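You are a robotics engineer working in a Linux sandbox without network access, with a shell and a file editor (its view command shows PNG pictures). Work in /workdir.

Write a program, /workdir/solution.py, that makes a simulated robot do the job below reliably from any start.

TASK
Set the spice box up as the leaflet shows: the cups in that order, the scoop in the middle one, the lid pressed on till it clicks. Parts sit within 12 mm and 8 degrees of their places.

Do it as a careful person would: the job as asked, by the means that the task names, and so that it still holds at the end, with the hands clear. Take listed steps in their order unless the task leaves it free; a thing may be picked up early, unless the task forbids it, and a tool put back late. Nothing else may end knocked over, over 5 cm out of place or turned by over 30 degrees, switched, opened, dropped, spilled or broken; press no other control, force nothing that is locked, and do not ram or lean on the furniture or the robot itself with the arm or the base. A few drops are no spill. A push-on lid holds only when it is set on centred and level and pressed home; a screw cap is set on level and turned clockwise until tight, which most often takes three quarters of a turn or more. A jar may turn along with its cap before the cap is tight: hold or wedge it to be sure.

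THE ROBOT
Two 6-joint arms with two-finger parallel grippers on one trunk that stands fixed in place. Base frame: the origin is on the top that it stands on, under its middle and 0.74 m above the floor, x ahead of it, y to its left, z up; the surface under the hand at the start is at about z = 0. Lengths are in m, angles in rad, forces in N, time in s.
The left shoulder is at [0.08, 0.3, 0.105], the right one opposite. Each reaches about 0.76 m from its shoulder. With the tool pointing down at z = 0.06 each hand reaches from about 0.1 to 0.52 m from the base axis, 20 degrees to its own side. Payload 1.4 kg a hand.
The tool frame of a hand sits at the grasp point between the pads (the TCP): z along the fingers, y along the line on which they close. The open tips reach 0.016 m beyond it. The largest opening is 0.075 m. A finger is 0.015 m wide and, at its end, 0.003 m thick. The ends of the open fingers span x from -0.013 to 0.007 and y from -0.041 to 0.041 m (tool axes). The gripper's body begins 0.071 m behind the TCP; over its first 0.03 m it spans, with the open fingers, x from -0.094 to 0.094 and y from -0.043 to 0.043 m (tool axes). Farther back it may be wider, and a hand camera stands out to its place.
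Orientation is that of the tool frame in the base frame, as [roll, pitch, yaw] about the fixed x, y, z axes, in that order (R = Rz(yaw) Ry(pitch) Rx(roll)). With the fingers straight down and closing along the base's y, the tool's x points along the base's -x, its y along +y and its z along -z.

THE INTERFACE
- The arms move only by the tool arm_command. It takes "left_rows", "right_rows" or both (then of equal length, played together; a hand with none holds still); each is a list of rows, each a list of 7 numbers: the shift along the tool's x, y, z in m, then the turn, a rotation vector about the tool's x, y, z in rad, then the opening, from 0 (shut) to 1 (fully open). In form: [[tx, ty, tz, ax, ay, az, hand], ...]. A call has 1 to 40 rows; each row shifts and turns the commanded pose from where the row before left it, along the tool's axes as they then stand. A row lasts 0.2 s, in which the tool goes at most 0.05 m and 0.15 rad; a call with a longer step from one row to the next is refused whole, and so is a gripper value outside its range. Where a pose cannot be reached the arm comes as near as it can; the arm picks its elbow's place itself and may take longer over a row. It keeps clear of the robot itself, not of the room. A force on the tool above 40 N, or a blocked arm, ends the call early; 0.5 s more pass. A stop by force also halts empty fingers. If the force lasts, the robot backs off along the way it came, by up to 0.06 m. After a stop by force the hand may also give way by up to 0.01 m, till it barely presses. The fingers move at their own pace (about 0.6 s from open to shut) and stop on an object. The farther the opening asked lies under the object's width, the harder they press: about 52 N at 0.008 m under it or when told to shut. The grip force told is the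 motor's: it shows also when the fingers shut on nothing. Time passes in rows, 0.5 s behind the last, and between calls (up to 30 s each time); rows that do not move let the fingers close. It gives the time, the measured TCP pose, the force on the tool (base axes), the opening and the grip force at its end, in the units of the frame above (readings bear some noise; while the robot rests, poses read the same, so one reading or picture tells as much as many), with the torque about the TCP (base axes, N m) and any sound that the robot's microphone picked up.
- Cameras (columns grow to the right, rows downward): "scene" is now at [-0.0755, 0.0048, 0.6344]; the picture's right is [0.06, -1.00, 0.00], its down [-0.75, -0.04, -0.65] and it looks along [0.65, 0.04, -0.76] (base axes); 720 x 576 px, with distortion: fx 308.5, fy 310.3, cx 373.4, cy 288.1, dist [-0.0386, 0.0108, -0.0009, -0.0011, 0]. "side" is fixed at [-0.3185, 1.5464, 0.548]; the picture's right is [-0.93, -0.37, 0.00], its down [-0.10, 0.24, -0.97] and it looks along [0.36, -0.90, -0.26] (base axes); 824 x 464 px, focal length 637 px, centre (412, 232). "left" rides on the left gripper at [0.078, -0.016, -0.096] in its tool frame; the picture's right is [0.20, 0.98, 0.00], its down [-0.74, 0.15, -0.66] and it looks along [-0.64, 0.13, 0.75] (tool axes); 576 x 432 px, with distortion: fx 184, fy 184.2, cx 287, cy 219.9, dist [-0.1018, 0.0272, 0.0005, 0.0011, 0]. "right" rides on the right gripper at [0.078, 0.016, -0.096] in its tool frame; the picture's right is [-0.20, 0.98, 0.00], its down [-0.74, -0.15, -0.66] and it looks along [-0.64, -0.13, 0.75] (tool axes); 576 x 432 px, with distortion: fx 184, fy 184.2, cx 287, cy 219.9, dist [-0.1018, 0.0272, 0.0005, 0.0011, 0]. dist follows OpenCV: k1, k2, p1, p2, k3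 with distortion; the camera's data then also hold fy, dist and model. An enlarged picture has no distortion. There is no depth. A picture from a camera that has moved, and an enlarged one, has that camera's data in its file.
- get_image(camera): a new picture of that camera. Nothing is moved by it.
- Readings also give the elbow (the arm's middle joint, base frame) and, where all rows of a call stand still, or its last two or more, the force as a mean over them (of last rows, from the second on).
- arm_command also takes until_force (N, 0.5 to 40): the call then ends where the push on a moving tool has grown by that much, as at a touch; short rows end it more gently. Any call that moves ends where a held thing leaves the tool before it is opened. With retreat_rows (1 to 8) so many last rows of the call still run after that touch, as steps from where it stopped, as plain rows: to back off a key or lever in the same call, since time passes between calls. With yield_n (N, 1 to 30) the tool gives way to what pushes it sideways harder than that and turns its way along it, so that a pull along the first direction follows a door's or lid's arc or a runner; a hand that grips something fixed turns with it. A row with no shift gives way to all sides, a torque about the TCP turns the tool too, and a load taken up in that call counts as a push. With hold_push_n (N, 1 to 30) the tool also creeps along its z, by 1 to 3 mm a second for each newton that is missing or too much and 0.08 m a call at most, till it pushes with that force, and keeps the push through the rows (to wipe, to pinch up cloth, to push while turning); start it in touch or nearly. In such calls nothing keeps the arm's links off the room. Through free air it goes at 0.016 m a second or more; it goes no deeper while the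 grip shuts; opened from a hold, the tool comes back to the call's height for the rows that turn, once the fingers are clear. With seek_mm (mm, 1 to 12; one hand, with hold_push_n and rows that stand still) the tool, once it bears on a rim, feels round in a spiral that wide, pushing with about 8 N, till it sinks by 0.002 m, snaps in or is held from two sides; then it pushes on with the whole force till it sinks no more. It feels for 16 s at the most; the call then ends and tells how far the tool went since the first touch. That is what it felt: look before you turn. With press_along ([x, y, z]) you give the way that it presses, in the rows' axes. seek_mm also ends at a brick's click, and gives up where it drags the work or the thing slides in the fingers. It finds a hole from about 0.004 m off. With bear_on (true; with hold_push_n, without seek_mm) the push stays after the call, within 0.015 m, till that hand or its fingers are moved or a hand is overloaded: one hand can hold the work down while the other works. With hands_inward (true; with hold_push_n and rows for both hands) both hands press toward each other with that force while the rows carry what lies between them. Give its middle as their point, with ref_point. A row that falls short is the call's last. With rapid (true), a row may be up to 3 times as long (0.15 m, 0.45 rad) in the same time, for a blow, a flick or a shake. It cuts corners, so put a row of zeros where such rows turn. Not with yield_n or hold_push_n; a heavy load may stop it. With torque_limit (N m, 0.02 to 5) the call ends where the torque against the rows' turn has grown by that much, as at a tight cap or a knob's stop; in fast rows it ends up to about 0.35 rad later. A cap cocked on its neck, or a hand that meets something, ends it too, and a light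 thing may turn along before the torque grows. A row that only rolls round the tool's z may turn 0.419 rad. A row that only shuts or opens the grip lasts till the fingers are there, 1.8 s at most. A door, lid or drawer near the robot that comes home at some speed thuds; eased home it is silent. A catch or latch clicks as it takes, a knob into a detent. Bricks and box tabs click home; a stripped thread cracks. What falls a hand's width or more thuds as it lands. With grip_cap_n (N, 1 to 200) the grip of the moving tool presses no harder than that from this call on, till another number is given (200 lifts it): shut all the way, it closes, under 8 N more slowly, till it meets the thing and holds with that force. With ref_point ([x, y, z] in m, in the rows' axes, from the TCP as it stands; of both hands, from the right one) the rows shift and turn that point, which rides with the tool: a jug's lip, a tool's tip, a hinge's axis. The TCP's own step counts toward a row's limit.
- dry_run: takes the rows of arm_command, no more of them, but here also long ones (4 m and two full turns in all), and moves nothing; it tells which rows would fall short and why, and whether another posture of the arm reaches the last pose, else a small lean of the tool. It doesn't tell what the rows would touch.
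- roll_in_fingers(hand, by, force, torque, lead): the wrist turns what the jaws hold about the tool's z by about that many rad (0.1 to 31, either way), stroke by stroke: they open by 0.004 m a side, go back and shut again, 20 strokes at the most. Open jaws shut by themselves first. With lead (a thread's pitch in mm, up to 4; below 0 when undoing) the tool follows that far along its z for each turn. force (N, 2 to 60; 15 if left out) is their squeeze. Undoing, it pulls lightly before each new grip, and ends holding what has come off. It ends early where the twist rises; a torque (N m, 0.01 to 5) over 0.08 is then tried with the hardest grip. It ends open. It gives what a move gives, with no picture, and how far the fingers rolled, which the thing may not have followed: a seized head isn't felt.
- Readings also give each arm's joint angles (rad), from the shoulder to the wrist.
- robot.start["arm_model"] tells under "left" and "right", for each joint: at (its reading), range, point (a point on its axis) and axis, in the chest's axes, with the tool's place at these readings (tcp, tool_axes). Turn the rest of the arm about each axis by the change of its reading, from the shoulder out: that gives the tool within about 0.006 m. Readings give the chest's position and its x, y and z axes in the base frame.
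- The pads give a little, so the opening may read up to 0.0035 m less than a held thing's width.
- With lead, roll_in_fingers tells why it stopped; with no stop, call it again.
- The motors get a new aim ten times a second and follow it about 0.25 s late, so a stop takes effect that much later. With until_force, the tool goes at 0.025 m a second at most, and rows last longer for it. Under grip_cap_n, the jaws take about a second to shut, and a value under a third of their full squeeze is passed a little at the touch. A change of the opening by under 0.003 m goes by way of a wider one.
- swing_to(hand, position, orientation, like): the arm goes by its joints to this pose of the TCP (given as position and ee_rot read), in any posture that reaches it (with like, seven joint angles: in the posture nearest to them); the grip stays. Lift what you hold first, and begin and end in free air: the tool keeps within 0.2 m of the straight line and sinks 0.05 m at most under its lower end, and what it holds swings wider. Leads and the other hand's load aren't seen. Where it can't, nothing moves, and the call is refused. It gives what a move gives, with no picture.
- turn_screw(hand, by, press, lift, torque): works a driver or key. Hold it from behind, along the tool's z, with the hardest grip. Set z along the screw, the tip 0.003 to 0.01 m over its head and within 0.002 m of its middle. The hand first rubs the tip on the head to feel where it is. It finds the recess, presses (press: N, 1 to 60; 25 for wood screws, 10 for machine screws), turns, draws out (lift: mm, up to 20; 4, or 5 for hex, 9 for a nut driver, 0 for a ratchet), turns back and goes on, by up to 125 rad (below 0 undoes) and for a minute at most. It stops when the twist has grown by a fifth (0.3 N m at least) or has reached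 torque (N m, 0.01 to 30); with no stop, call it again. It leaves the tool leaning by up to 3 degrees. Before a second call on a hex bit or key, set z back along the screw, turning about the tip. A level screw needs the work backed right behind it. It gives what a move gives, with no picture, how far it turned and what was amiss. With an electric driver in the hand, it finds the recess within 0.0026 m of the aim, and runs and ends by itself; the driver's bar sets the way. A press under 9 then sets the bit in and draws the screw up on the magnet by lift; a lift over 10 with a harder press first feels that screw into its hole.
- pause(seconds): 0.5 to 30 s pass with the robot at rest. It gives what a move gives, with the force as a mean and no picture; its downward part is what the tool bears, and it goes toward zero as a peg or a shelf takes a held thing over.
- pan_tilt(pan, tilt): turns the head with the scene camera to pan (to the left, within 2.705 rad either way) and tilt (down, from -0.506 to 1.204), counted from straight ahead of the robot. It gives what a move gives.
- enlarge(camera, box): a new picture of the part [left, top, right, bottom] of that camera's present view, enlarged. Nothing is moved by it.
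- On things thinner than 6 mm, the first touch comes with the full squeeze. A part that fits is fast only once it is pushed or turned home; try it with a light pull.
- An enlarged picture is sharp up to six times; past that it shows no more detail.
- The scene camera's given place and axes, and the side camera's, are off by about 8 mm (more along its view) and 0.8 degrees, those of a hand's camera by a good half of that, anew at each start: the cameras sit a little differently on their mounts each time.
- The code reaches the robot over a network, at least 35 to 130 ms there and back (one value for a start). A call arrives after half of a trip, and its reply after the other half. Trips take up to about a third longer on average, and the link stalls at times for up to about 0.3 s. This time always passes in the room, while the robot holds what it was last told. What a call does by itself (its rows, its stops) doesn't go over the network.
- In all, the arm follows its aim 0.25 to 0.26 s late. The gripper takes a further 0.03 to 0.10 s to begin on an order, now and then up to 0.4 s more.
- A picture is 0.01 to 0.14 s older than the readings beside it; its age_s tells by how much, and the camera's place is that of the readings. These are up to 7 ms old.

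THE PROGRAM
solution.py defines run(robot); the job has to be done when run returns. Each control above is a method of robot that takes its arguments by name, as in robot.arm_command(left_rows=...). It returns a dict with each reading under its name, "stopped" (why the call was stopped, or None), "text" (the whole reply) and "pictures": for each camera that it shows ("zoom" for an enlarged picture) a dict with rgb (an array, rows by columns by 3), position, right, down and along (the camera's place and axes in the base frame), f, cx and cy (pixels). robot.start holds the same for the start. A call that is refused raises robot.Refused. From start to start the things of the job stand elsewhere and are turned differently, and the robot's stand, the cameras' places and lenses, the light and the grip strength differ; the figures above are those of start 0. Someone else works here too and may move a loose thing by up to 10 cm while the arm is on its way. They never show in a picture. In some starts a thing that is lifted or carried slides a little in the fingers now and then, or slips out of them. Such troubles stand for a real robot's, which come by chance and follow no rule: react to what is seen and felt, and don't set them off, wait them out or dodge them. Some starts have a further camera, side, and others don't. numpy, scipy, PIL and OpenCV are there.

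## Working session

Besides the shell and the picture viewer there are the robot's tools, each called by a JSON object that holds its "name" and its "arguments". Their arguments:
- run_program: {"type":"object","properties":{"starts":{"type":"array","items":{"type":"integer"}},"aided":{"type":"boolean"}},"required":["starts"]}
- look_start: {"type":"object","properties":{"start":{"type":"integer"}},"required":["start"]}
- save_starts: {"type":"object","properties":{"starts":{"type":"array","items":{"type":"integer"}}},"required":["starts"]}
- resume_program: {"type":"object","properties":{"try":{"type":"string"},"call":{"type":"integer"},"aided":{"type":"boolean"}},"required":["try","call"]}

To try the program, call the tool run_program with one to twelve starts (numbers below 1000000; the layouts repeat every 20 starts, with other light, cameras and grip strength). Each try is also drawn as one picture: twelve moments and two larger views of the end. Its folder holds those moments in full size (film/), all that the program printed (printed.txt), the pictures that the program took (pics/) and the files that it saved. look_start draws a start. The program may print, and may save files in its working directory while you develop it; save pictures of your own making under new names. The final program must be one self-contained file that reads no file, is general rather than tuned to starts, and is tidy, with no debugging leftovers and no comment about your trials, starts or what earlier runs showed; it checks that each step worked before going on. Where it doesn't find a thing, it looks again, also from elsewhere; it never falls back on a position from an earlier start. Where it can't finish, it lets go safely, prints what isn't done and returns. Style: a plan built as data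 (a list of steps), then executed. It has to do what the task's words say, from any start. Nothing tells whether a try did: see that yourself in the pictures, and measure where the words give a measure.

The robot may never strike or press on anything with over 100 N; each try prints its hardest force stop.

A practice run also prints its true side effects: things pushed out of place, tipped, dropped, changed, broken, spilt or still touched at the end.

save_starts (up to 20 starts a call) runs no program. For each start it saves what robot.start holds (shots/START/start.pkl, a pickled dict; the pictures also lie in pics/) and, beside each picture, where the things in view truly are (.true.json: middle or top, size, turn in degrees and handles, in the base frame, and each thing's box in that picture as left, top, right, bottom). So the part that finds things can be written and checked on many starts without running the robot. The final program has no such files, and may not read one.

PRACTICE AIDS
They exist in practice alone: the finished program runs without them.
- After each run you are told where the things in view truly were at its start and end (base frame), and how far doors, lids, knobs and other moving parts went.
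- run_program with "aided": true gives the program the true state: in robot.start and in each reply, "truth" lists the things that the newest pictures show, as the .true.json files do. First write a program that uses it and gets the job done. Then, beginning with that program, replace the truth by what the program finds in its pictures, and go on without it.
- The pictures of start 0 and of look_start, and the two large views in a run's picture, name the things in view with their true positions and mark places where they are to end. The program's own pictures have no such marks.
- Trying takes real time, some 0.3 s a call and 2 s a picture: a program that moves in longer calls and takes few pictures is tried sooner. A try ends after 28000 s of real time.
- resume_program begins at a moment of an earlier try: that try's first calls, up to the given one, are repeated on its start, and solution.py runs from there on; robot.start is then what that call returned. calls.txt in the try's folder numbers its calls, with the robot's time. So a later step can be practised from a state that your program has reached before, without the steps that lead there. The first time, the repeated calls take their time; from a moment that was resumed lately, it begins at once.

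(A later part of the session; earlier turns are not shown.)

{"name": "run_program", "arguments": {"starts": [1,5,9,12,14,17], "aided": true}}

```text
start 1: the program ran to its end; ended at 1227 s after 757 calls; force stops 0; side effects: none; picture: runs/030_start1/film.png
truly, at the start (base frame, m): round spice tin middle [0.292, -0.061, 0.025], turned -97.0 degrees; turmeric cup middle [0.312, 0.252, 0.025], turned 2.0 degrees; red chilli cup middle [0.452, 0.157, 0.025], turned 139.0 degrees; coconut cup middle [0.273, 0.336, 0.025], turned 21.0 degrees; mustard seed cup middle [0.162, 0.208, 0.021], turned -69.0 degrees; pink salt cup middle [0.537, 0.24, 0.021], turned -91.0 degrees; cardamom cup middle [0.335, 0.141, 0.025], turned 132.0 degrees; cumin cup middle [0.446, 0.252, 0.025], turned 64.0 degrees; spice scoop middle [0.249, -0.338, 0.008], turned 52.0 degrees; spice tin lid middle [0.406, -0.292, 0.023], turned -89.0 degrees; teal tray middle [0.388, -0.322, 0.006], turned -89.0 degrees; blue tray middle [0.369, 0.235, 0.006], turned -90.0 degrees; leaflet middle [0.64, -0.031, 0.133], turned -90.0 degrees; sev box middle [0.326, 0.342, -0.293], turned -87.0 degrees; pickle jar middle [0.429, 0.438, -0.28], turned -82.0 degrees
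truly, at the end (base frame, m): round spice tin middle [0.292, -0.061, 0.025], turned -97.0 degrees; turmeric cup middle [0.292, -0.062, 0.025], turned -89.0 degrees; red chilli cup middle [0.432, -0.018, 0.021], turned -2.0 degrees; coconut cup middle [0.273, 0.336, 0.025], turned 21.0 degrees; mustard seed cup middle [0.162, 0.208, 0.021], turned -69.0 degrees; pink salt cup middle [0.537, 0.24, 0.021], turned -91.0 degrees; cardamom cup middle [0.335, 0.141, 0.025], turned 132.0 degrees; cumin cup middle [0.446, 0.252, 0.025], turned 64.0 degrees; spice scoop middle [0.249, -0.338, 0.008], turned 52.0 degrees; spice tin lid middle [0.406, -0.292, 0.023], turned -89.0 degrees; blue basket middle [0.414, -0.788, 0.018], turned 0.0 degrees; teal tray middle [0.388, -0.322, 0.006], turned -89.0 degrees; folded yellow t-shirt middle [0.187, -0.755, 0.01], turned -91.0 degrees; folded yellow t-shirt middle [0.183, -0.759, 0.03], turned -89.0 degrees
solution.py:630: UserWarning: Gimbal lock detected. Setting third angle to zero since it is not possible to uniquely determine all angles.
  return self.forward(self.solve(place, axes))[:2]
solution.py:690: UserWarning: Gimbal lock detected. Setting third angle to zero since it is not possible to uniquely determine all angles.
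  error = self.chain.influence(self.chain.solve(*read)) @ self.errors
Trouble at 'put the chilli cup in its place': the hand's camera does not find the chilli where it was.
Trouble at 'put the chilli cup in its place': the hand's camera does not find the chilli where it was.
Trouble at 'put the chilli cup in its place': the hand's camera does not find the chilli where it was.
Trouble at 'put the chilli cup in its place': no grip takes the chilli on its way.
Trouble at 'put the chilli cup in its place': the hand's camera does not find the chilli where it was.
Trouble at 'put the chilli cup in its place': the hand's camera does not find the chilli where it was.

start 5: the program ran to its end; ended at 74 s after 44 calls; force stops 0; side effects: cup turmeric is still touched; picture: runs/030_start5/film.png
truly, at the start (base frame, m): round spice tin middle [0.378, -0.036, 0.025], turned -87.0 degrees; turmeric cup middle [0.377, 0.317, 0.025], turned 47.0 degrees; red chilli cup middle [0.481, 0.267, 0.025], turned -171.0 degrees; coconut cup middle [0.422, 0.146, 0.025], turned -136.0 degrees; mustard seed cup middle [0.19, 0.101, 0.021], turned -97.0 degrees; pink salt cup middle [0.391, 0.429, 0.021], turned -157.0 degrees; cardamom cup middle [0.291, 0.209, 0.025], turned -15.0 degrees; cumin cup middle [0.161, 0.251, 0.021], turned 108.0 degrees; spice scoop middle [0.251, -0.204, 0.01], turned -126.0 degrees; spice tin lid middle [0.391, -0.333, 0.023], turned 82.0 degrees; teal tray middle [0.363, -0.308, 0.006], turned -93.0 degrees; blue tray middle [0.389, 0.225, 0.006], turned -90.0 degrees; leaflet middle [0.649, 0.0, 0.133], turned -90.0 degrees
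truly, at the end (base frame, m): round spice tin middle [0.378, -0.036, 0.025], turned -87.0 degrees; turmeric cup middle [0.201, -0.061, 0.182], turned 154.0 degrees; red chilli cup middle [0.481, 0.267, 0.025], turned -171.0 degrees; coconut cup middle [0.422, 0.146, 0.025], turned -136.0 degrees; mustard seed cup middle [0.19, 0.101, 0.021], turned -97.0 degrees; pink salt cup middle [0.391, 0.429, 0.021], turned -157.0 degrees; cardamom cup middle [0.291, 0.209, 0.025], turned -15.0 degrees; cumin cup middle [0.161, 0.251, 0.021], turned 108.0 degrees; spice scoop middle [0.251, -0.204, 0.01], turned -126.0 degrees; spice tin lid middle [0.391, -0.333, 0.023], turned 82.0 degrees; teal tray middle [0.363, -0.308, 0.006], turned -93.0 degrees; blue tray middle [0.389, 0.225, 0.006], turned -90.0 degrees; leaflet middle [0.649, 0.0, 0.133], turned -90.0 degrees
solution.py:630: UserWarning: Gimbal lock detected. Setting third angle to zero since it is not possible to uniquely determine all angles.
  return self.forward(self.solve(place, axes))[:2]
solution.py:690: UserWarning: Gimbal lock detected. Setting third angle to zero since it is not possible to uniquely determine all angles.
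  error = self.chain.influence(self.chain.solve(*read)) @ self.errors
Trouble at 'put the turmeric cup in its place': the left arm was stopped on its way: row 1 (row 1: joint 4, 5, 6 at its end (1 is at the shoulder); short by 0.001 m and 0.087 rad).
Trouble at 'put the turmeric cup in its place': the left arm was stopped on its way: row 1 (row 1: joint 4, 5, 6 at its end (1 is at the shoulder); short by 0.001 m and 0.087 rad).
Trouble at 'put the turmeric cup in its place': the left arm was stopped on its way: row 1 (row 1: joint 4, 5, 6 at its end (1 is at the shoulder); short by 0.001 m and 0.087 rad).
Trouble at 'put the turmeric cup in its place': the left arm was stopped on its way: row 1 (row 1: joint 4, 5, 6 at its end (1 is at the shoulder); short by 0.001 m and 0.087 rad).
Trouble at 'put the turmeric cup in its place': the left arm was stopped on its way: row 1 (row 1: joint 4, 5, 6 at its end (1 is at the shoulder); short by 0.002 m and 0.087 rad).
Trouble at 'put the turmeric cup in its place': the left arm was stopped on its way: row 1 (row 1: joint 4, 5, 6 at its end (1 is at the shoulder); short by 0.001 m and 0.087 rad).

start 9: the program ran to its end; ended at 1263 s after 898 calls; force stops 0; side effects: none; picture: runs/030_start9/film.png
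truly, at the start (base frame, m): round spice tin middle [0.323, -0.035, 0.025], turned 178.0 degrees; turmeric cup middle [0.466, 0.3, 0.025], turned 134.0 degrees; red chilli cup middle [0.468, 0.156, 0.025], turned 157.0 degrees; coconut cup middle [0.328, 0.145, 0.025], turned -115.0 degrees; mustard seed cup middle [0.294, 0.228, 0.025], turned 171.0 degrees; pink salt cup middle [0.362, 0.42, 0.021], turned 148.0 degrees; cardamom cup middle [0.173, 0.19, 0.021], turned 124.0 degrees; cumin cup middle [0.476, 0.025, 0.021], turned 32.0 degrees; spice scoop middle [0.197, -0.216, 0.006], turned 105.0 degrees; spice tin lid middle [0.382, -0.265, 0.023], turned -89.0 degrees; teal tray middle [0.365, -0.295, 0.006], turned -89.0 degrees; blue tray middle [0.369, 0.235, 0.006], turned -90.0 degrees; leaflet middle [0.634, 0.008, 0.133], turned -90.0 degrees
truly, at the end (base frame, m): round spice tin middle [0.323, -0.035, 0.025], turned 178.0 degrees; turmeric cup middle [0.323, -0.036, 0.025], turned 18.0 degrees; red chilli cup middle [0.147, -0.238, 0.032], turned 60.0 degrees; coconut cup middle [0.328, 0.145, 0.025], turned -115.0 degrees; mustard seed cup middle [0.294, 0.228, 0.025], turned 171.0 degrees; pink salt cup middle [0.362, 0.42, 0.021], turned 148.0 degrees; cardamom cup middle [0.173, 0.19, 0.021], turned 124.0 degrees; cumin cup middle [0.476, 0.025, 0.021], turned 32.0 degrees; spice scoop middle [0.197, -0.216, 0.006], turned 105.0 degrees; spice tin lid middle [0.382, -0.265, 0.023], turned -89.0 degrees
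solution.py:630: UserWarning: Gimbal lock detected. Setting third angle to zero since it is not possible to uniquely determine all angles.
  return self.forward(self.solve(place, axes))[:2]
Trouble at 'put the turmeric cup in its place': the left arm was stopped as it rose: the arm fell short.
Trouble at 'put the chilli cup in its place': the hand's camera does not find the chilli where it was.
Trouble at 'put the chilli cup in its place': the hand's camera does not find the chilli where it was.
Trouble at 'put the chilli cup in its place': the hand's camera does not find the chilli where it was.
Trouble at 'put the chilli cup in its place': the chilli is nowhere to be seen.
Trouble at 'put the chilli cup in its place': the hand's camera does not find the chilli where it was.
Trouble at 'put the chilli cup in its place': no grip takes the chilli on its way.

start 12: the program ran to its end; ended at 510 s after 352 calls; force stops 0; side effects: none; picture: runs/030_start12/film.png
truly, at the start (base frame, m): round spice tin middle [0.365, -0.076, 0.025], turned -92.0 degrees; turmeric cup middle [0.201, 0.16, 0.021], turned 29.0 degrees; red chilli cup middle [0.55, 0.222, 0.021], turned 133.0 degrees; coconut cup middle [0.166, -0.129, 0.021], turned -156.0 degrees; mustard seed cup middle [0.453, 0.111, 0.025], turned -8.0 degrees; pink salt cup middle [0.431, 0.268, 0.025], turned -147.0 degrees; cardamom cup middle [0.191, 0.068, 0.021], turned -166.0 degrees; cumin cup middle [0.27, 0.275, 0.025], turned -65.0 degrees; spice scoop middle [0.447, -0.531, 0.006], turned -29.0 degrees; spice tin lid middle [0.363, -0.309, 0.023], turned -95.0 degrees; teal tray middle [0.342, -0.338, 0.006], turned -95.0 degrees; blue tray middle [0.369, 0.185,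 0.006], turned -90.0 degrees; leaflet middle [0.65, -0.163, 0.133], turned -91.0 degrees
truly, at the end (base frame, m): round spice tin middle [0.441, -0.073, 0.025], turned -91.0 degrees; turmeric cup middle [0.441, -0.073, 0.025], turned -51.0 degrees; red chilli cup middle [0.5, -0.073, 0.025], turned 85.0 degrees; coconut cup middle [0.47, -0.123, 0.025], turned -96.0 degrees; mustard seed cup middle [0.453, 0.111, 0.025], turned -8.0 degrees; pink salt cup middle [0.431, 0.268, 0.025], turned -147.0 degrees; cardamom cup middle [0.192, 0.075, 0.021], turned -166.0 degrees; cumin cup middle [0.27, 0.275, 0.025], turned -65.0 degrees; spice scoop middle [0.447, -0.531, 0.006], turned -29.0 degrees; spice tin lid middle [0.363, -0.309, 0.023], turned -95.0 degrees; leaflet middle [0.65, -0.163, 0.133], turned -91.0 degrees; teal tray middle [0.342, -0.338, 0.006], turned -95.0 degrees; blue tray middle [0.369, 0.185, 0.006], turned -90.0 degrees
Trouble at 'put the turmeric cup in its place': the hand's camera does not find the tin where it was.
solution.py:630: UserWarning: Gimbal lock detected. Setting third angle to zero since it is not possible to uniquely determine all angles.
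  return self.forward(self.solve(place, axes))[:2]
solution.py:690: UserWarning: Gimbal lock detected. Setting third angle to zero since it is not possible to uniquely determine all angles.
  error = self.chain.influence(self.chain.solve(*read)) @ self.errors

start 14: the program ran to its end; ended at 655 s after 437 calls; force stops 0; side effects: none; picture: runs/030_start14/film.png
truly, at the start (base frame, m): round spice tin middle [0.421, -0.048, 0.025], turned 176.0 degrees; turmeric cup middle [0.369, 0.323, 0.025], turned -90.0 degrees; red chilli cup middle [0.594, 0.25, 0.021], turned 30.0 degrees; coconut cup middle [0.283, 0.149, 0.025], turned -123.0 degrees; mustard seed cup middle [0.22, -0.011, 0.021], turned -38.0 degrees; pink salt cup middle [0.426, 0.191, 0.025], turned -48.0 degrees; cardamom cup middle [0.178, 0.205, 0.021], turned 166.0 degrees; cumin cup middle [0.413, 0.423, 0.021], turned -156.0 degrees; spice scoop middle [0.17, -0.196, 0.006], turned -63.0 degrees; spice tin lid middle [0.374, -0.296, 0.023], turned -92.0 degrees; blue tray middle [0.369, 0.235, 0.006], turned -90.0 degrees; teal tray middle [0.369, -0.329, 0.006], turned -92.0 degrees; leaflet middle [0.641, -0.033, 0.133], turned -91.0 degrees; tea masala tin middle [0.429, 0.342, -0.281], turned -96.0 degrees; sev box middle [0.326, 0.342, -0.293], turned -87.0 degrees; pickle jar middle [0.429, 0.438, -0.28], turned -82.0 degrees
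truly, at the end (base frame, m): round spice tin middle [0.421, -0.048, 0.025], turned 176.0 degrees; turmeric cup middle [0.421, -0.047, 0.025], turned -172.0 degrees; red chilli cup middle [0.479, -0.047, 0.025], turned 11.0 degrees; coconut cup middle [0.233, -0.093, 0.028], turned -167.0 degrees; mustard seed cup middle [0.221, -0.01, 0.021], turned -36.0 degrees; pink salt cup middle [0.426, 0.191, 0.025], turned -48.0 degrees; cardamom cup middle [0.178, 0.205, 0.021], turned 166.0 degrees; cumin cup middle [0.413, 0.423, 0.021], turned -156.0 degrees; spice scoop middle [0.168, -0.208, 0.006], turned -56.0 degrees; spice tin lid middle [0.374, -0.296, 0.023], turned -92.0 degrees
solution.py:630: UserWarning: Gimbal lock detected. Setting third angle to zero since it is not possible to uniquely determine all angles.
  return self.forward(self.solve(place, axes))[:2]
solution.py:690: UserWarning: Gimbal lock detected. Setting third angle to zero since it is not possible to uniquely determine all angles.
  error = self.chain.influence(self.chain.solve(*read)) @ self.errors
Trouble at 'put the coconut cup in its place': the fingers met something beside the coconut.
Trouble at 'put the coconut cup in its place': the fingers met something beside the coconut.
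Trouble at 'put the coconut cup in its place': the fingers met something beside the coconut.
Trouble at 'put the coconut cup in its place': no grip takes the coconut on its way.
Trouble at 'put the coconut cup in its place': no grip takes the coconut on its way.
Trouble at 'put the coconut cup in its place': no grip takes the coconut on its way.

start 17: the program ran to its end; ended at 83 s after 51 calls; force stops 0; side effects: cup turmeric is still touched; picture: runs/030_start17/film.png
truly, at the start (base frame, m): round spice tin middle [0.415, -0.033, 0.025], turned -99.0 degrees; turmeric cup middle [0.27, 0.327, 0.025], turned 130.0 degrees; red chilli cup middle [0.566, 0.268, 0.021], turned 61.0 degrees; coconut cup middle [0.27, 0.205, 0.025], turned -121.0 degrees; mustard seed cup middle [0.228, 0.007, 0.021], turned -112.0 degrees; pink salt cup middle [0.439, 0.319, 0.025], turned 83.0 degrees; cardamom cup middle [0.354, 0.317, 0.025], turned -84.0 degrees; cumin cup middle [0.403, 0.131, 0.025], turned 75.0 degrees; spice scoop middle [0.242, -0.374, 0.01], turned -178.0 degrees; spice tin lid middle [0.393, -0.294, 0.023], turned -99.0 degrees; teal tray middle [0.371, -0.321, 0.006], turned -99.0 degrees; blue tray middle [0.369, 0.235, 0.006], turned -90.0 degrees; leaflet middle [0.645, -0.011, 0.133], turned -90.0 degrees
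truly, at the end (base frame, m): round spice tin middle [0.415, -0.033, 0.025], turned -99.0 degrees; turmeric cup middle [0.225, -0.044, 0.189], turned -87.0 degrees; red chilli cup middle [0.566, 0.268, 0.021], turned 61.0 degrees; coconut cup middle [0.27, 0.205, 0.025], turned -121.0 degrees; mustard seed cup middle [0.228, 0.007, 0.021], turned -112.0 degrees; pink salt cup middle [0.439, 0.319, 0.025], turned 83.0 degrees; cardamom cup middle [0.354, 0.317, 0.025], turned -84.0 degrees; cumin cup middle [0.403, 0.131, 0.025], turned 75.0 degrees; spice scoop middle [0.242, -0.374, 0.01], turned -178.0 degrees; spice tin lid middle [0.393, -0.294, 0.023], turned -99.0 degrees; blue tray middle [0.369, 0.235, 0.006], turned -90.0 degrees; teal tray middle [0.371, -0.321, 0.006], turned -99.0 degrees; leaflet middle [0.645, -0.011, 0.133], turned -90.0 degrees
solution.py:630: UserWarning: Gimbal lock detected. Setting third angle to zero since it is not possible to uniquely determine all angles.
  return self.forward(self.solve(place, axes))[:2]
solution.py:690: UserWarning: Gimbal lock detected. Setting third angle to zero since it is not possible to uniquely determine all angles.
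  error = self.chain.influence(self.chain.solve(*read)) @ self.errors
Trouble at 'put the turmeric cup in its place': the left arm was stopped on its way: row 1 (row 1: joint 5, 6 at its end (1 is at the shoulder); short by 0.001 m and 0.105 rad).
Trouble at 'put the turmeric cup in its place': the left arm was stopped on its way: row 1 (row 1: joint 5, 6 at its end (1 is at the shoulder); short by 0.0 m and 0.105 rad).
Trouble at 'put the turmeric cup in its place': the left arm was stopped on its way: row 1 (row 1: joint 5, 6 at its end (1 is at the shoulder); short by 0.0 m and 0.105 rad).
Trouble at 'put the turmeric cup in its place': the left arm was stopped on its way: row 1 (row 1: joint 5, 6 at its end (1 is at the shoulder); short by 0.0 m and 0.105 rad).
Trouble at 'put the turmeric cup in its place': the left arm was stopped on its way: row 1 (row 1: joint 5, 6 at its end (1 is at the shoulder); short by 0.0 m and 0.105 rad).
Trouble at 'put the turmeric cup in its place': the left arm was stopped on its way: row 1 (row 1: joint 5, 6 at its end (1 is at the shoulder); short by 0.0 m and 0.105 rad).
```

```bash
cd /workdir && wc -l src/*.py && cat build.sh st.sh
```

```text
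   158 src/a_head.py
   196 src/b_view.py
   225 src/b_view_solids.py
   303 src/c_arm.py
   164 src/d_plan.py
    57 src/dev.py
   203 src/e_survey.py
   538 src/f_work.py
    43 src/g_run.py
    20 src/x_collect.py
    21 src/x_drag.py
    18 src/x_hand.py
    30 src/x_look.py
    22 src/x_play.py
     9 src/x_probe.py
    20 src/x_resume.py
    29 src/x_runup.py
    13 src/x_slip.py
    35 src/x_topple.py
  2104 total
#!/bin/bash
cd /workdir; cat src/[a-h]_*.py src/dev.py src/${1:-x_probe}.py > solution.py
#!/bin/bash
# st.sh RUN : key lines of each try
for d in /workdir/runs/$1_*; do echo "== $d"; grep -E "TROUBLE|STOPPED|DRAG|REST|TAKE scoop|SEATED scoop|END" $d/log.txt | grep -v "changed by as much" | sed -E 's/Grip\(cost=[0-9.]+, //; s/np.float64//; s/ tilt 0//g' | cut -c1-${2:-175}; done
```

```bash
cd /workdir && cat src/a_head.py src/b_view.py
```

```text
"""Sets up the spice box as its leaflet shows: seven cups, the scoop, the lid.

The head camera finds the things.  Every grip and every placing is then steered
with the hand's camera, which measures the rims of cups and tin against the
fingertips, so that the errors of the arm's own readings drop out.
"""
import functools
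import heapq
import itertools
import re
from collections import Counter, namedtuple

import cv2
import numpy as np
from scipy.optimize import linear_sum_assignment
from scipy.spatial.transform import Rotation

UP = np.array([0.0, 0.0, 1.0])
FINGERS_DOWN = np.diag([-1.0, 1.0, -1.0])

# The ring of cups as the leaflet shows it from above: clockwise from the far side.
MIDDLE = "turmeric"
RING = ["chilli", "coconut", "mustard", "pink salt", "cardamom", "cumin"]
CUPS = [MIDDLE] + RING

# How the spices look (red, green, blue).
COLOURS = {"turmeric": (155, 107, 31), "chilli": (120, 38, 39), "coconut": (184, 177, 172), "mustard": (30, 32, 42),
           "pink salt": (160, 108, 118), "cardamom": (84, 112, 65), "cumin": (85, 66, 50)}

# The things (m).  A rim's radius is that of the middle of its top face.
RIM_WIDTH = 0.0015
CUP_RIM, CUP_RADIUS, CUP_HEIGHT, SPICE_DEPTH = 0.02725, 0.0278, 0.042, 0.013
TIN_RIM, TIN_INSIDE, TIN_HEIGHT, TIN_FLOOR = 0.0904, 0.0895, 0.05, 0.004
BOWL, BOWL_WALL, BOWL_TAPER, BOWL_DEPTH, BOWL_FOOT, SCOOP_HEIGHT = 0.012, 0.00105, 0.0005, 0.0075, 0.0081, 0.012
HANDLE_END, HANDLE_HALF, HANDLE_THICK, HANDLE_BEVEL = 0.0319, 0.0039, 0.0025, 0.00085
KNOB, KNOB_BEVEL, KNOB_HEAD, KNOB_NECK, KNOB_HEIGHT = 0.0159, 0.002, 0.0158, 0.0116, 0.0252
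LID_RADIUS, LID_HEIGHT, LID_PROUD = 0.096, 0.037, 0.028
TRAY_FLOOR, TRAY_HEIGHT, TRAY_RIM = 0.004, 0.012, 0.006
RING_RADIUS = 0.0587
LEAFLET_HALF, LEAFLET_HEIGHT, LEAFLET_LEAN = 0.21, 0.265, 0.49

# The hand (m, rad, N).
FULL_GAP = 0.075
FINGERTIP = np.array([0.0, 0.0, 0.016])
CARRY_HEIGHT = 0.12
OPEN_GROUND = 0.44
RUN_UP = np.array([0.018, 0.014, 0.014, 0.03, 0.03, 0.03])
SETTLING_ROWS = 3
LEVEL, SLANTED, LEANING = 0.1, 0.17, 0.25
TOUCH, PRESS = 12, 28


class Trouble(Exception):
    """A step did not work out."""


# ---------------------------------------------------------------- geometry

def turn(vector):
    return cv2.Rodrigues(np.asarray(vector, float))[0]


def turn_vector(matrix):
    return Rotation.from_matrix(matrix).as_rotvec()


def unit(vector):
    vector = np.asarray(vector, float)
    return vector / np.maximum(np.linalg.norm(vector, axis=-1, keepdims=True), 1e-12)


def length(vector):
    return float(np.linalg.norm(vector))


def wrap(angle):
    return (angle + np.pi) % (2 * np.pi) - np.pi


def heading(angle):
    return np.array([np.cos(angle), np.sin(angle), 0.0])


def bearing(vector):
    return float(np.arctan2(vector[1], vector[0]))


def at_height(point, z):
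    return np.array([point[0], point[1], z])


def proper(matrix):
    u, _, vt = np.linalg.svd(matrix)
    return u @ vt


def align(a, b):
    """The least turn that takes direction a to direction b."""
    a, b = unit(a), unit(b)
    axis = np.cross(a, b)
    return turn(unit(axis) * np.arctan2(length(axis), a @ b))


def attitude(yaw, tilt, lean=0.0):
    """Tool axes: facing along yaw, the fingers tilted ahead about the line on which they close."""
    return turn([0, 0, yaw]) @ turn([0, -tilt, 0]) @ turn([lean, 0, 0]) @ FINGERS_DOWN


def attitude_angles(axes):
    yaw, pitch, lean = Rotation.from_matrix(axes @ FINGERS_DOWN).as_euler("ZYX")
    return yaw, -pitch, lean


def circle(centre, normal, radius, count=96):
    """Points of a circle and its tangents there."""
    a = unit(np.cross([0, 1, 0], normal))
    b = np.cross(unit(normal), a)
    t = np.arange(count)[:, None] * 2 * np.pi / count
    return centre + radius * (np.cos(t) * a + np.sin(t) * b), np.cos(t) * b - np.sin(t) * a


def from_leaflet(points, leaflet):
    """How far points keep from the leaflet's board and from the room behind it."""
    x, y, z = leaflet.own(points).T
    before = z * np.sin(LEAFLET_LEAN) - x * np.cos(LEAFLET_LEAN)
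    return np.maximum.reduce([before, np.abs(y) - LEAFLET_HALF, z - LEAFLET_HEIGHT]).min()


class Solid(namedtuple("Solid", "centre axes seen", defaults=(np.eye(3), 0.0))):
    """A thing's pose: the middle of its top and its axes, with the share of its edges that a picture showed."""

    @property
    def normal(self):
        return self.axes[:, 2]

    @property
    def yaw(self):
        return bearing(self.axes[:, 0])

    @property
    def slant(self):
        return float(np.arccos(min(self.axes[2, 2], 1.0)))

    def at(self, point):
        return self.centre + point @ self.axes.T

    def own(self, point):
        return (point - self.centre) @ self.axes

    def carrying(self, other):
        """A pose that is given in this one's axes, in the axes that this one is given in."""
        return Solid(self.at(other.centre), self.axes @ other.axes, other.seen)

    def relative(self, other):
        return Solid(self.own(other.centre), self.axes.T @ other.axes, other.seen)

    def upright(self):
        return self._replace(axes=turn(self.yaw * UP))

# ---------------------------------------------------------------- pictures

class View:
    """A picture with its camera's model; place and axes may be given in any frame."""

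    def __init__(self, picture, place=None, axes=None):
        self.image = np.asarray(picture["rgb"], np.float32)
        self.size = np.array(self.image.shape[1::-1])
        self.focal = np.array([picture["f"], picture.get("fy", picture["f"])], float)
        self.middle = np.array([picture["cx"], picture["cy"]], float) - 0.5
        self.bend = np.array(picture.get("dist", np.zeros(5)), float)
        self.place = np.array(picture["position"], float) if place is None else place
        given = np.column_stack([picture["right"], picture["down"], picture["along"]])
        self.axes = proper(given) if axes is None else axes

    def _distortion(self, q):
        k1, k2, p1, p2, _ = self.bend
        x, y = q[..., 0], q[..., 1]
        r = np.minimum(x * x + y * y, 9.0)
        shift = np.stack([2 * p1 * x * y + p2 * (r + 2 * x * x), p1 * (r + 2 * y * y) + 2 * p2 * x * y], -1)
        return (1 + k1 * r + k2 * r * r)[..., None], shift

    def pixel(self, points):
        local = (points - self.place) @ self.axes
        q = local[..., :2] / np.maximum(local[..., 2:], 1e-3)
        gain, shift = self._distortion(q)
        return (q * gain + shift) * self.focal + self.middle

    def ray(self, pixels):
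        q = seen = (np.asarray(pixels, float) - self.middle) / self.focal
        for _ in range(15):
            gain, shift = self._distortion(q)
            q = (seen - shift) / gain
        return unit(np.concatenate([q, np.ones_like(q[..., :1])], -1)) @ self.axes.T

    def on_level(self, pixels, z):
        rays = self.ray(pixels)
        return self.place + rays * (z - self.place[2]) / rays[..., 2:]

    def shows(self, pixels, margin=2):
        return np.all((pixels >= margin) & (pixels <= self.size - 1 - margin), -1)

    def scale(self, point):
        """Pixels to the metre at a point."""
        across = unit(np.cross(point - self.place, self.axes[:, 1]))
        return 1e3 * length(self.pixel(point + 1e-3 * across) - self.pixel(point))

    def outline(self, points, tangents):
        """Pixels of a curve and the picture's normals to it."""
        pixels = self.pixel(points)
        t = unit(self.pixel(points + 1e-4 * tangents) - pixels)
        return pixels, np.stack([-t[..., 1], t[..., 0]], -1)


def sample(image, pixels):
    pixels = np.asarray(pixels, np.float32)
    if pixels.ndim == 2:
        return sample(image, pixels[None])[0]
    if len(pixels) > 20000:
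        return np.concatenate([sample(image, part) for part in np.array_split(pixels, 2)])
    return cv2.remap(image, pixels[..., 0], pixels[..., 1], cv2.INTER_LINEAR, borderMode=cv2.BORDER_REPLICATE)


def blur(image, sigma):
    return cv2.GaussianBlur(image, (0, 0), max(sigma, 0.5))


class Steps:
    """Responds to edges at which a one-channel image rises along the normal."""

    def __init__(self, image, width):
        self.width = width
        self.image = blur(image, 0.3 * width)

    def __call__(self, pixels, normals):
        side = 0.5 * self.width * normals
        return sample(self.image, pixels + side) - sample(self.image, pixels - side)


class Edges:
    """Responds to any change of colour along the normal."""

    def __init__(self, image, width):
        self.width = width
        image = blur(image, 0.25 * np.median(width))
        self.slopes = [cv2.Sobel(image, cv2.CV_32F, *order, scale=0.25) for order in ((1, 0), (0, 1))]

    def __call__(self, pixels, normals):
        normals = np.float32(normals)
        slope = sample(self.slopes[0], pixels) * normals[:, :1] + sample(self.slopes[1], pixels) * normals[:, 1:]
        return np.sqrt(np.einsum("...i,...i", slope, slope))


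class Rims:
    """Responds to a mirroring rim: a thin bright line from afar, the innermost band of any shade from close by."""

    def __init__(self, image, width):
        self.wide = width > 2.6
        self.width = np.maximum(width, 1.8)
        self.edges = Edges(image, 0.5 * self.width)
        self.whiteness = blur(image.min(axis=2), 0.5)

    def __call__(self, pixels, normals):
        side = 0.5 * self.width[:, None] * normals
        outer, middle, inner, within = (self.edges(pixels + k * side, normals) for k in (1, 0, -1, -3))
        left, line, right = (sample(self.whiteness, pixels + k * side) for k in (2.4, 0, -2.4))
        return np.where(self.wide, 1.5 * (np.sqrt(outer * inner) - middle) - within, line - np.maximum(left, right))


def best_shift(detector, pixels, normals, reach):
    """The shift within reach (pixels) that lays a curve best on the detector's marks, and its score."""
    pace = max(1.0, 0.6 * np.median(detector.width), reach / 30)
    shifts = np.stack(np.meshgrid(ticks(reach, pace), ticks(reach, pace)), -1).reshape(-1, 1, 2)
    scores = np.sqrt(np.clip(detector(shifts + pixels, normals), 0, 20)).mean(1)
    return shifts[np.argmax(scores), 0], scores.max()


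def nearest_marks(detector, pixels, normals, reach):
    """For each point of a curve: how far along the normal the best mark lies, and its strength."""
    steps = ticks(reach + 0.125, 0.125)[:, None]
    response = detector(pixels + (steps * detector.width)[..., None] * normals, normals)
    best = np.argmax((response * (1 - 0.5 * (steps / reach) ** 2))[1:-1], 0) + 1
    a, b, c = (response[best + k, np.arange(len(best))] for k in (-1, 0, 1))
    return (steps[best, 0] + np.clip((a - c) / (2 * np.minimum(a - 2 * b + c, -1e-6)), -0.5, 0.5) / 8) * detector.width, b


def fit_curve(view, detector, model, guess, spread, prior=None, reaches=(3, 2, 1, 1), faint=4.0):
    """Fits model(x) -> (points, tangents) to a picture.  Gives x and which points were seen."""
    x, spread = np.array(guess, float), np.array(spread, float)
    prior = x.copy() if prior is None else np.array(prior, float)
    for reach in reaches:
        pixels, normals = view.outline(*model(x))
        offsets, strength = nearest_marks(detector, pixels, normals, reach)
        marks = pixels + offsets[:, None] * normals
        trust = np.clip((strength / faint - 1) / 4, 0, 1) * view.shows(marks)
        slopes = np.stack([((view.pixel(model(x + 1e-3 * d)[0]) - pixels) * normals).sum(1) * 1e3
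                           for d in np.diag(spread)], 1)
        for stage in range(7):
            miss = ((marks - view.pixel(model(x)[0])) * normals).sum(1)
            cut = max(reach * (0.9 - 0.1 * stage), 0.4) * detector.width
            weights = trust * np.maximum(1 - (miss / cut) ** 2, 0) ** 2 * 4 / cut ** 2
            normal = slopes.T @ (slopes * weights[:, None]) + np.eye(len(x))
            x = x + spread * np.linalg.solve(normal, slopes.T @ (weights * miss) - (x - prior) / spread)
    return x, (trust > 0.1) & (np.abs(miss) < np.maximum(0.25 * detector.width, 1.0))


def ticks(reach, pace):
    count = int(reach / pace + 0.5)
    return np.arange(-count, count + 1) * reach / max(count, 1)


def peaks(points, scores, apart, count):
    """The indices of the best points that lie apart from each other."""
    chosen, scores = [], np.array(scores, float)
    while len(chosen) < count and np.isfinite(scores.max()):
        chosen.append(int(np.argmax(scores)))
        scores[np.linalg.norm(points - points[chosen[-1]], axis=1) < apart] = -np.inf
    return chosen


def find_ring(view, guess, radius, search, depth, slant, cups=(), trust=0.02):
    """Looks for a rim within search (m) across, depth (m) along its axis and slant (rad) of the guess.

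    The rims of cups, given by their offsets, are fitted along with it.  With a
    small trust (m) the rim stays near the guessed depth unless the picture says otherwise.
    """
    rims = [(np.zeros(3), radius, 96)] + [(offset, CUP_RIM, 48) for offset in cups]
    points, tangents = (np.vstack(part) for part in zip(*(circle(c, UP, r, n) for c, r, n in rims)))
    frame = guess.axes

    def model(x, every=1):
        axes = frame @ turn(x[3:])
        return guess.at(x[:3]) + points[::every] @ axes.T, tangents[::every] @ axes.T

    curve, along = model(np.zeros(6))
    pixels, normals = view.outline(curve, along)
    beside = view.pixel(curve + RIM_WIDTH * np.cross(along, guess.normal))
    widths = np.clip(np.abs(((beside - pixels) * normals).sum(1)), 0, 16)
    pace = max(0.0015, search / 10)
    rough = Edges(view.image, np.clip(1.2 * np.median(widths) * pace / RIM_WIDTH, 3, 16))
    sight = frame.T @ (guess.centre - view.place)
    steps = ticks(depth, 0.6 * pace * abs(sight[2]) / radius)
    shifts = np.array([[x, y, 0] + far * sight / sight[2] for far in steps
                       for x in ticks(search, pace) for y in ticks(search, pace)])
    seeds, scores = [], []
    for a, b in itertools.product(ticks(slant, 1.5 * pace / radius), repeat=2):
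        trial = view.pixel(model(np.array([0, 0, 0, a, b, 0]), 2)[0] + (shifts @ frame.T)[:, None])
        scores.append((np.sqrt(np.minimum(rough(trial, normals[::2]), 20)) * view.shows(trial)).mean(1))
        seeds.append(np.hstack([shifts, np.tile([a, b, 0], (len(shifts), 1))]))
    seeds, detector, fits = np.vstack(seeds), Rims(view.image, widths), []
    for index in peaks(seeds * [1, 1, 1, radius, radius, 0], np.hstack(scores), 2 * pace, 6 if search > 0.015 else 3):
        spread = [0.02, 0.02, trust, slant, slant, 0.05 if np.abs(cups).max(initial=0) > 0.03 else 1e-6]
        fits.append(fit_curve(view, detector, model, seeds[index], spread, np.zeros(6), (4, 3, 2, 1, 1)))
    x, seen = max(fits, key=lambda fit: fit[1].sum())
    return Solid(guess.at(x[:3]), frame @ turn(x[3:]), seen.sum() / 96)
```

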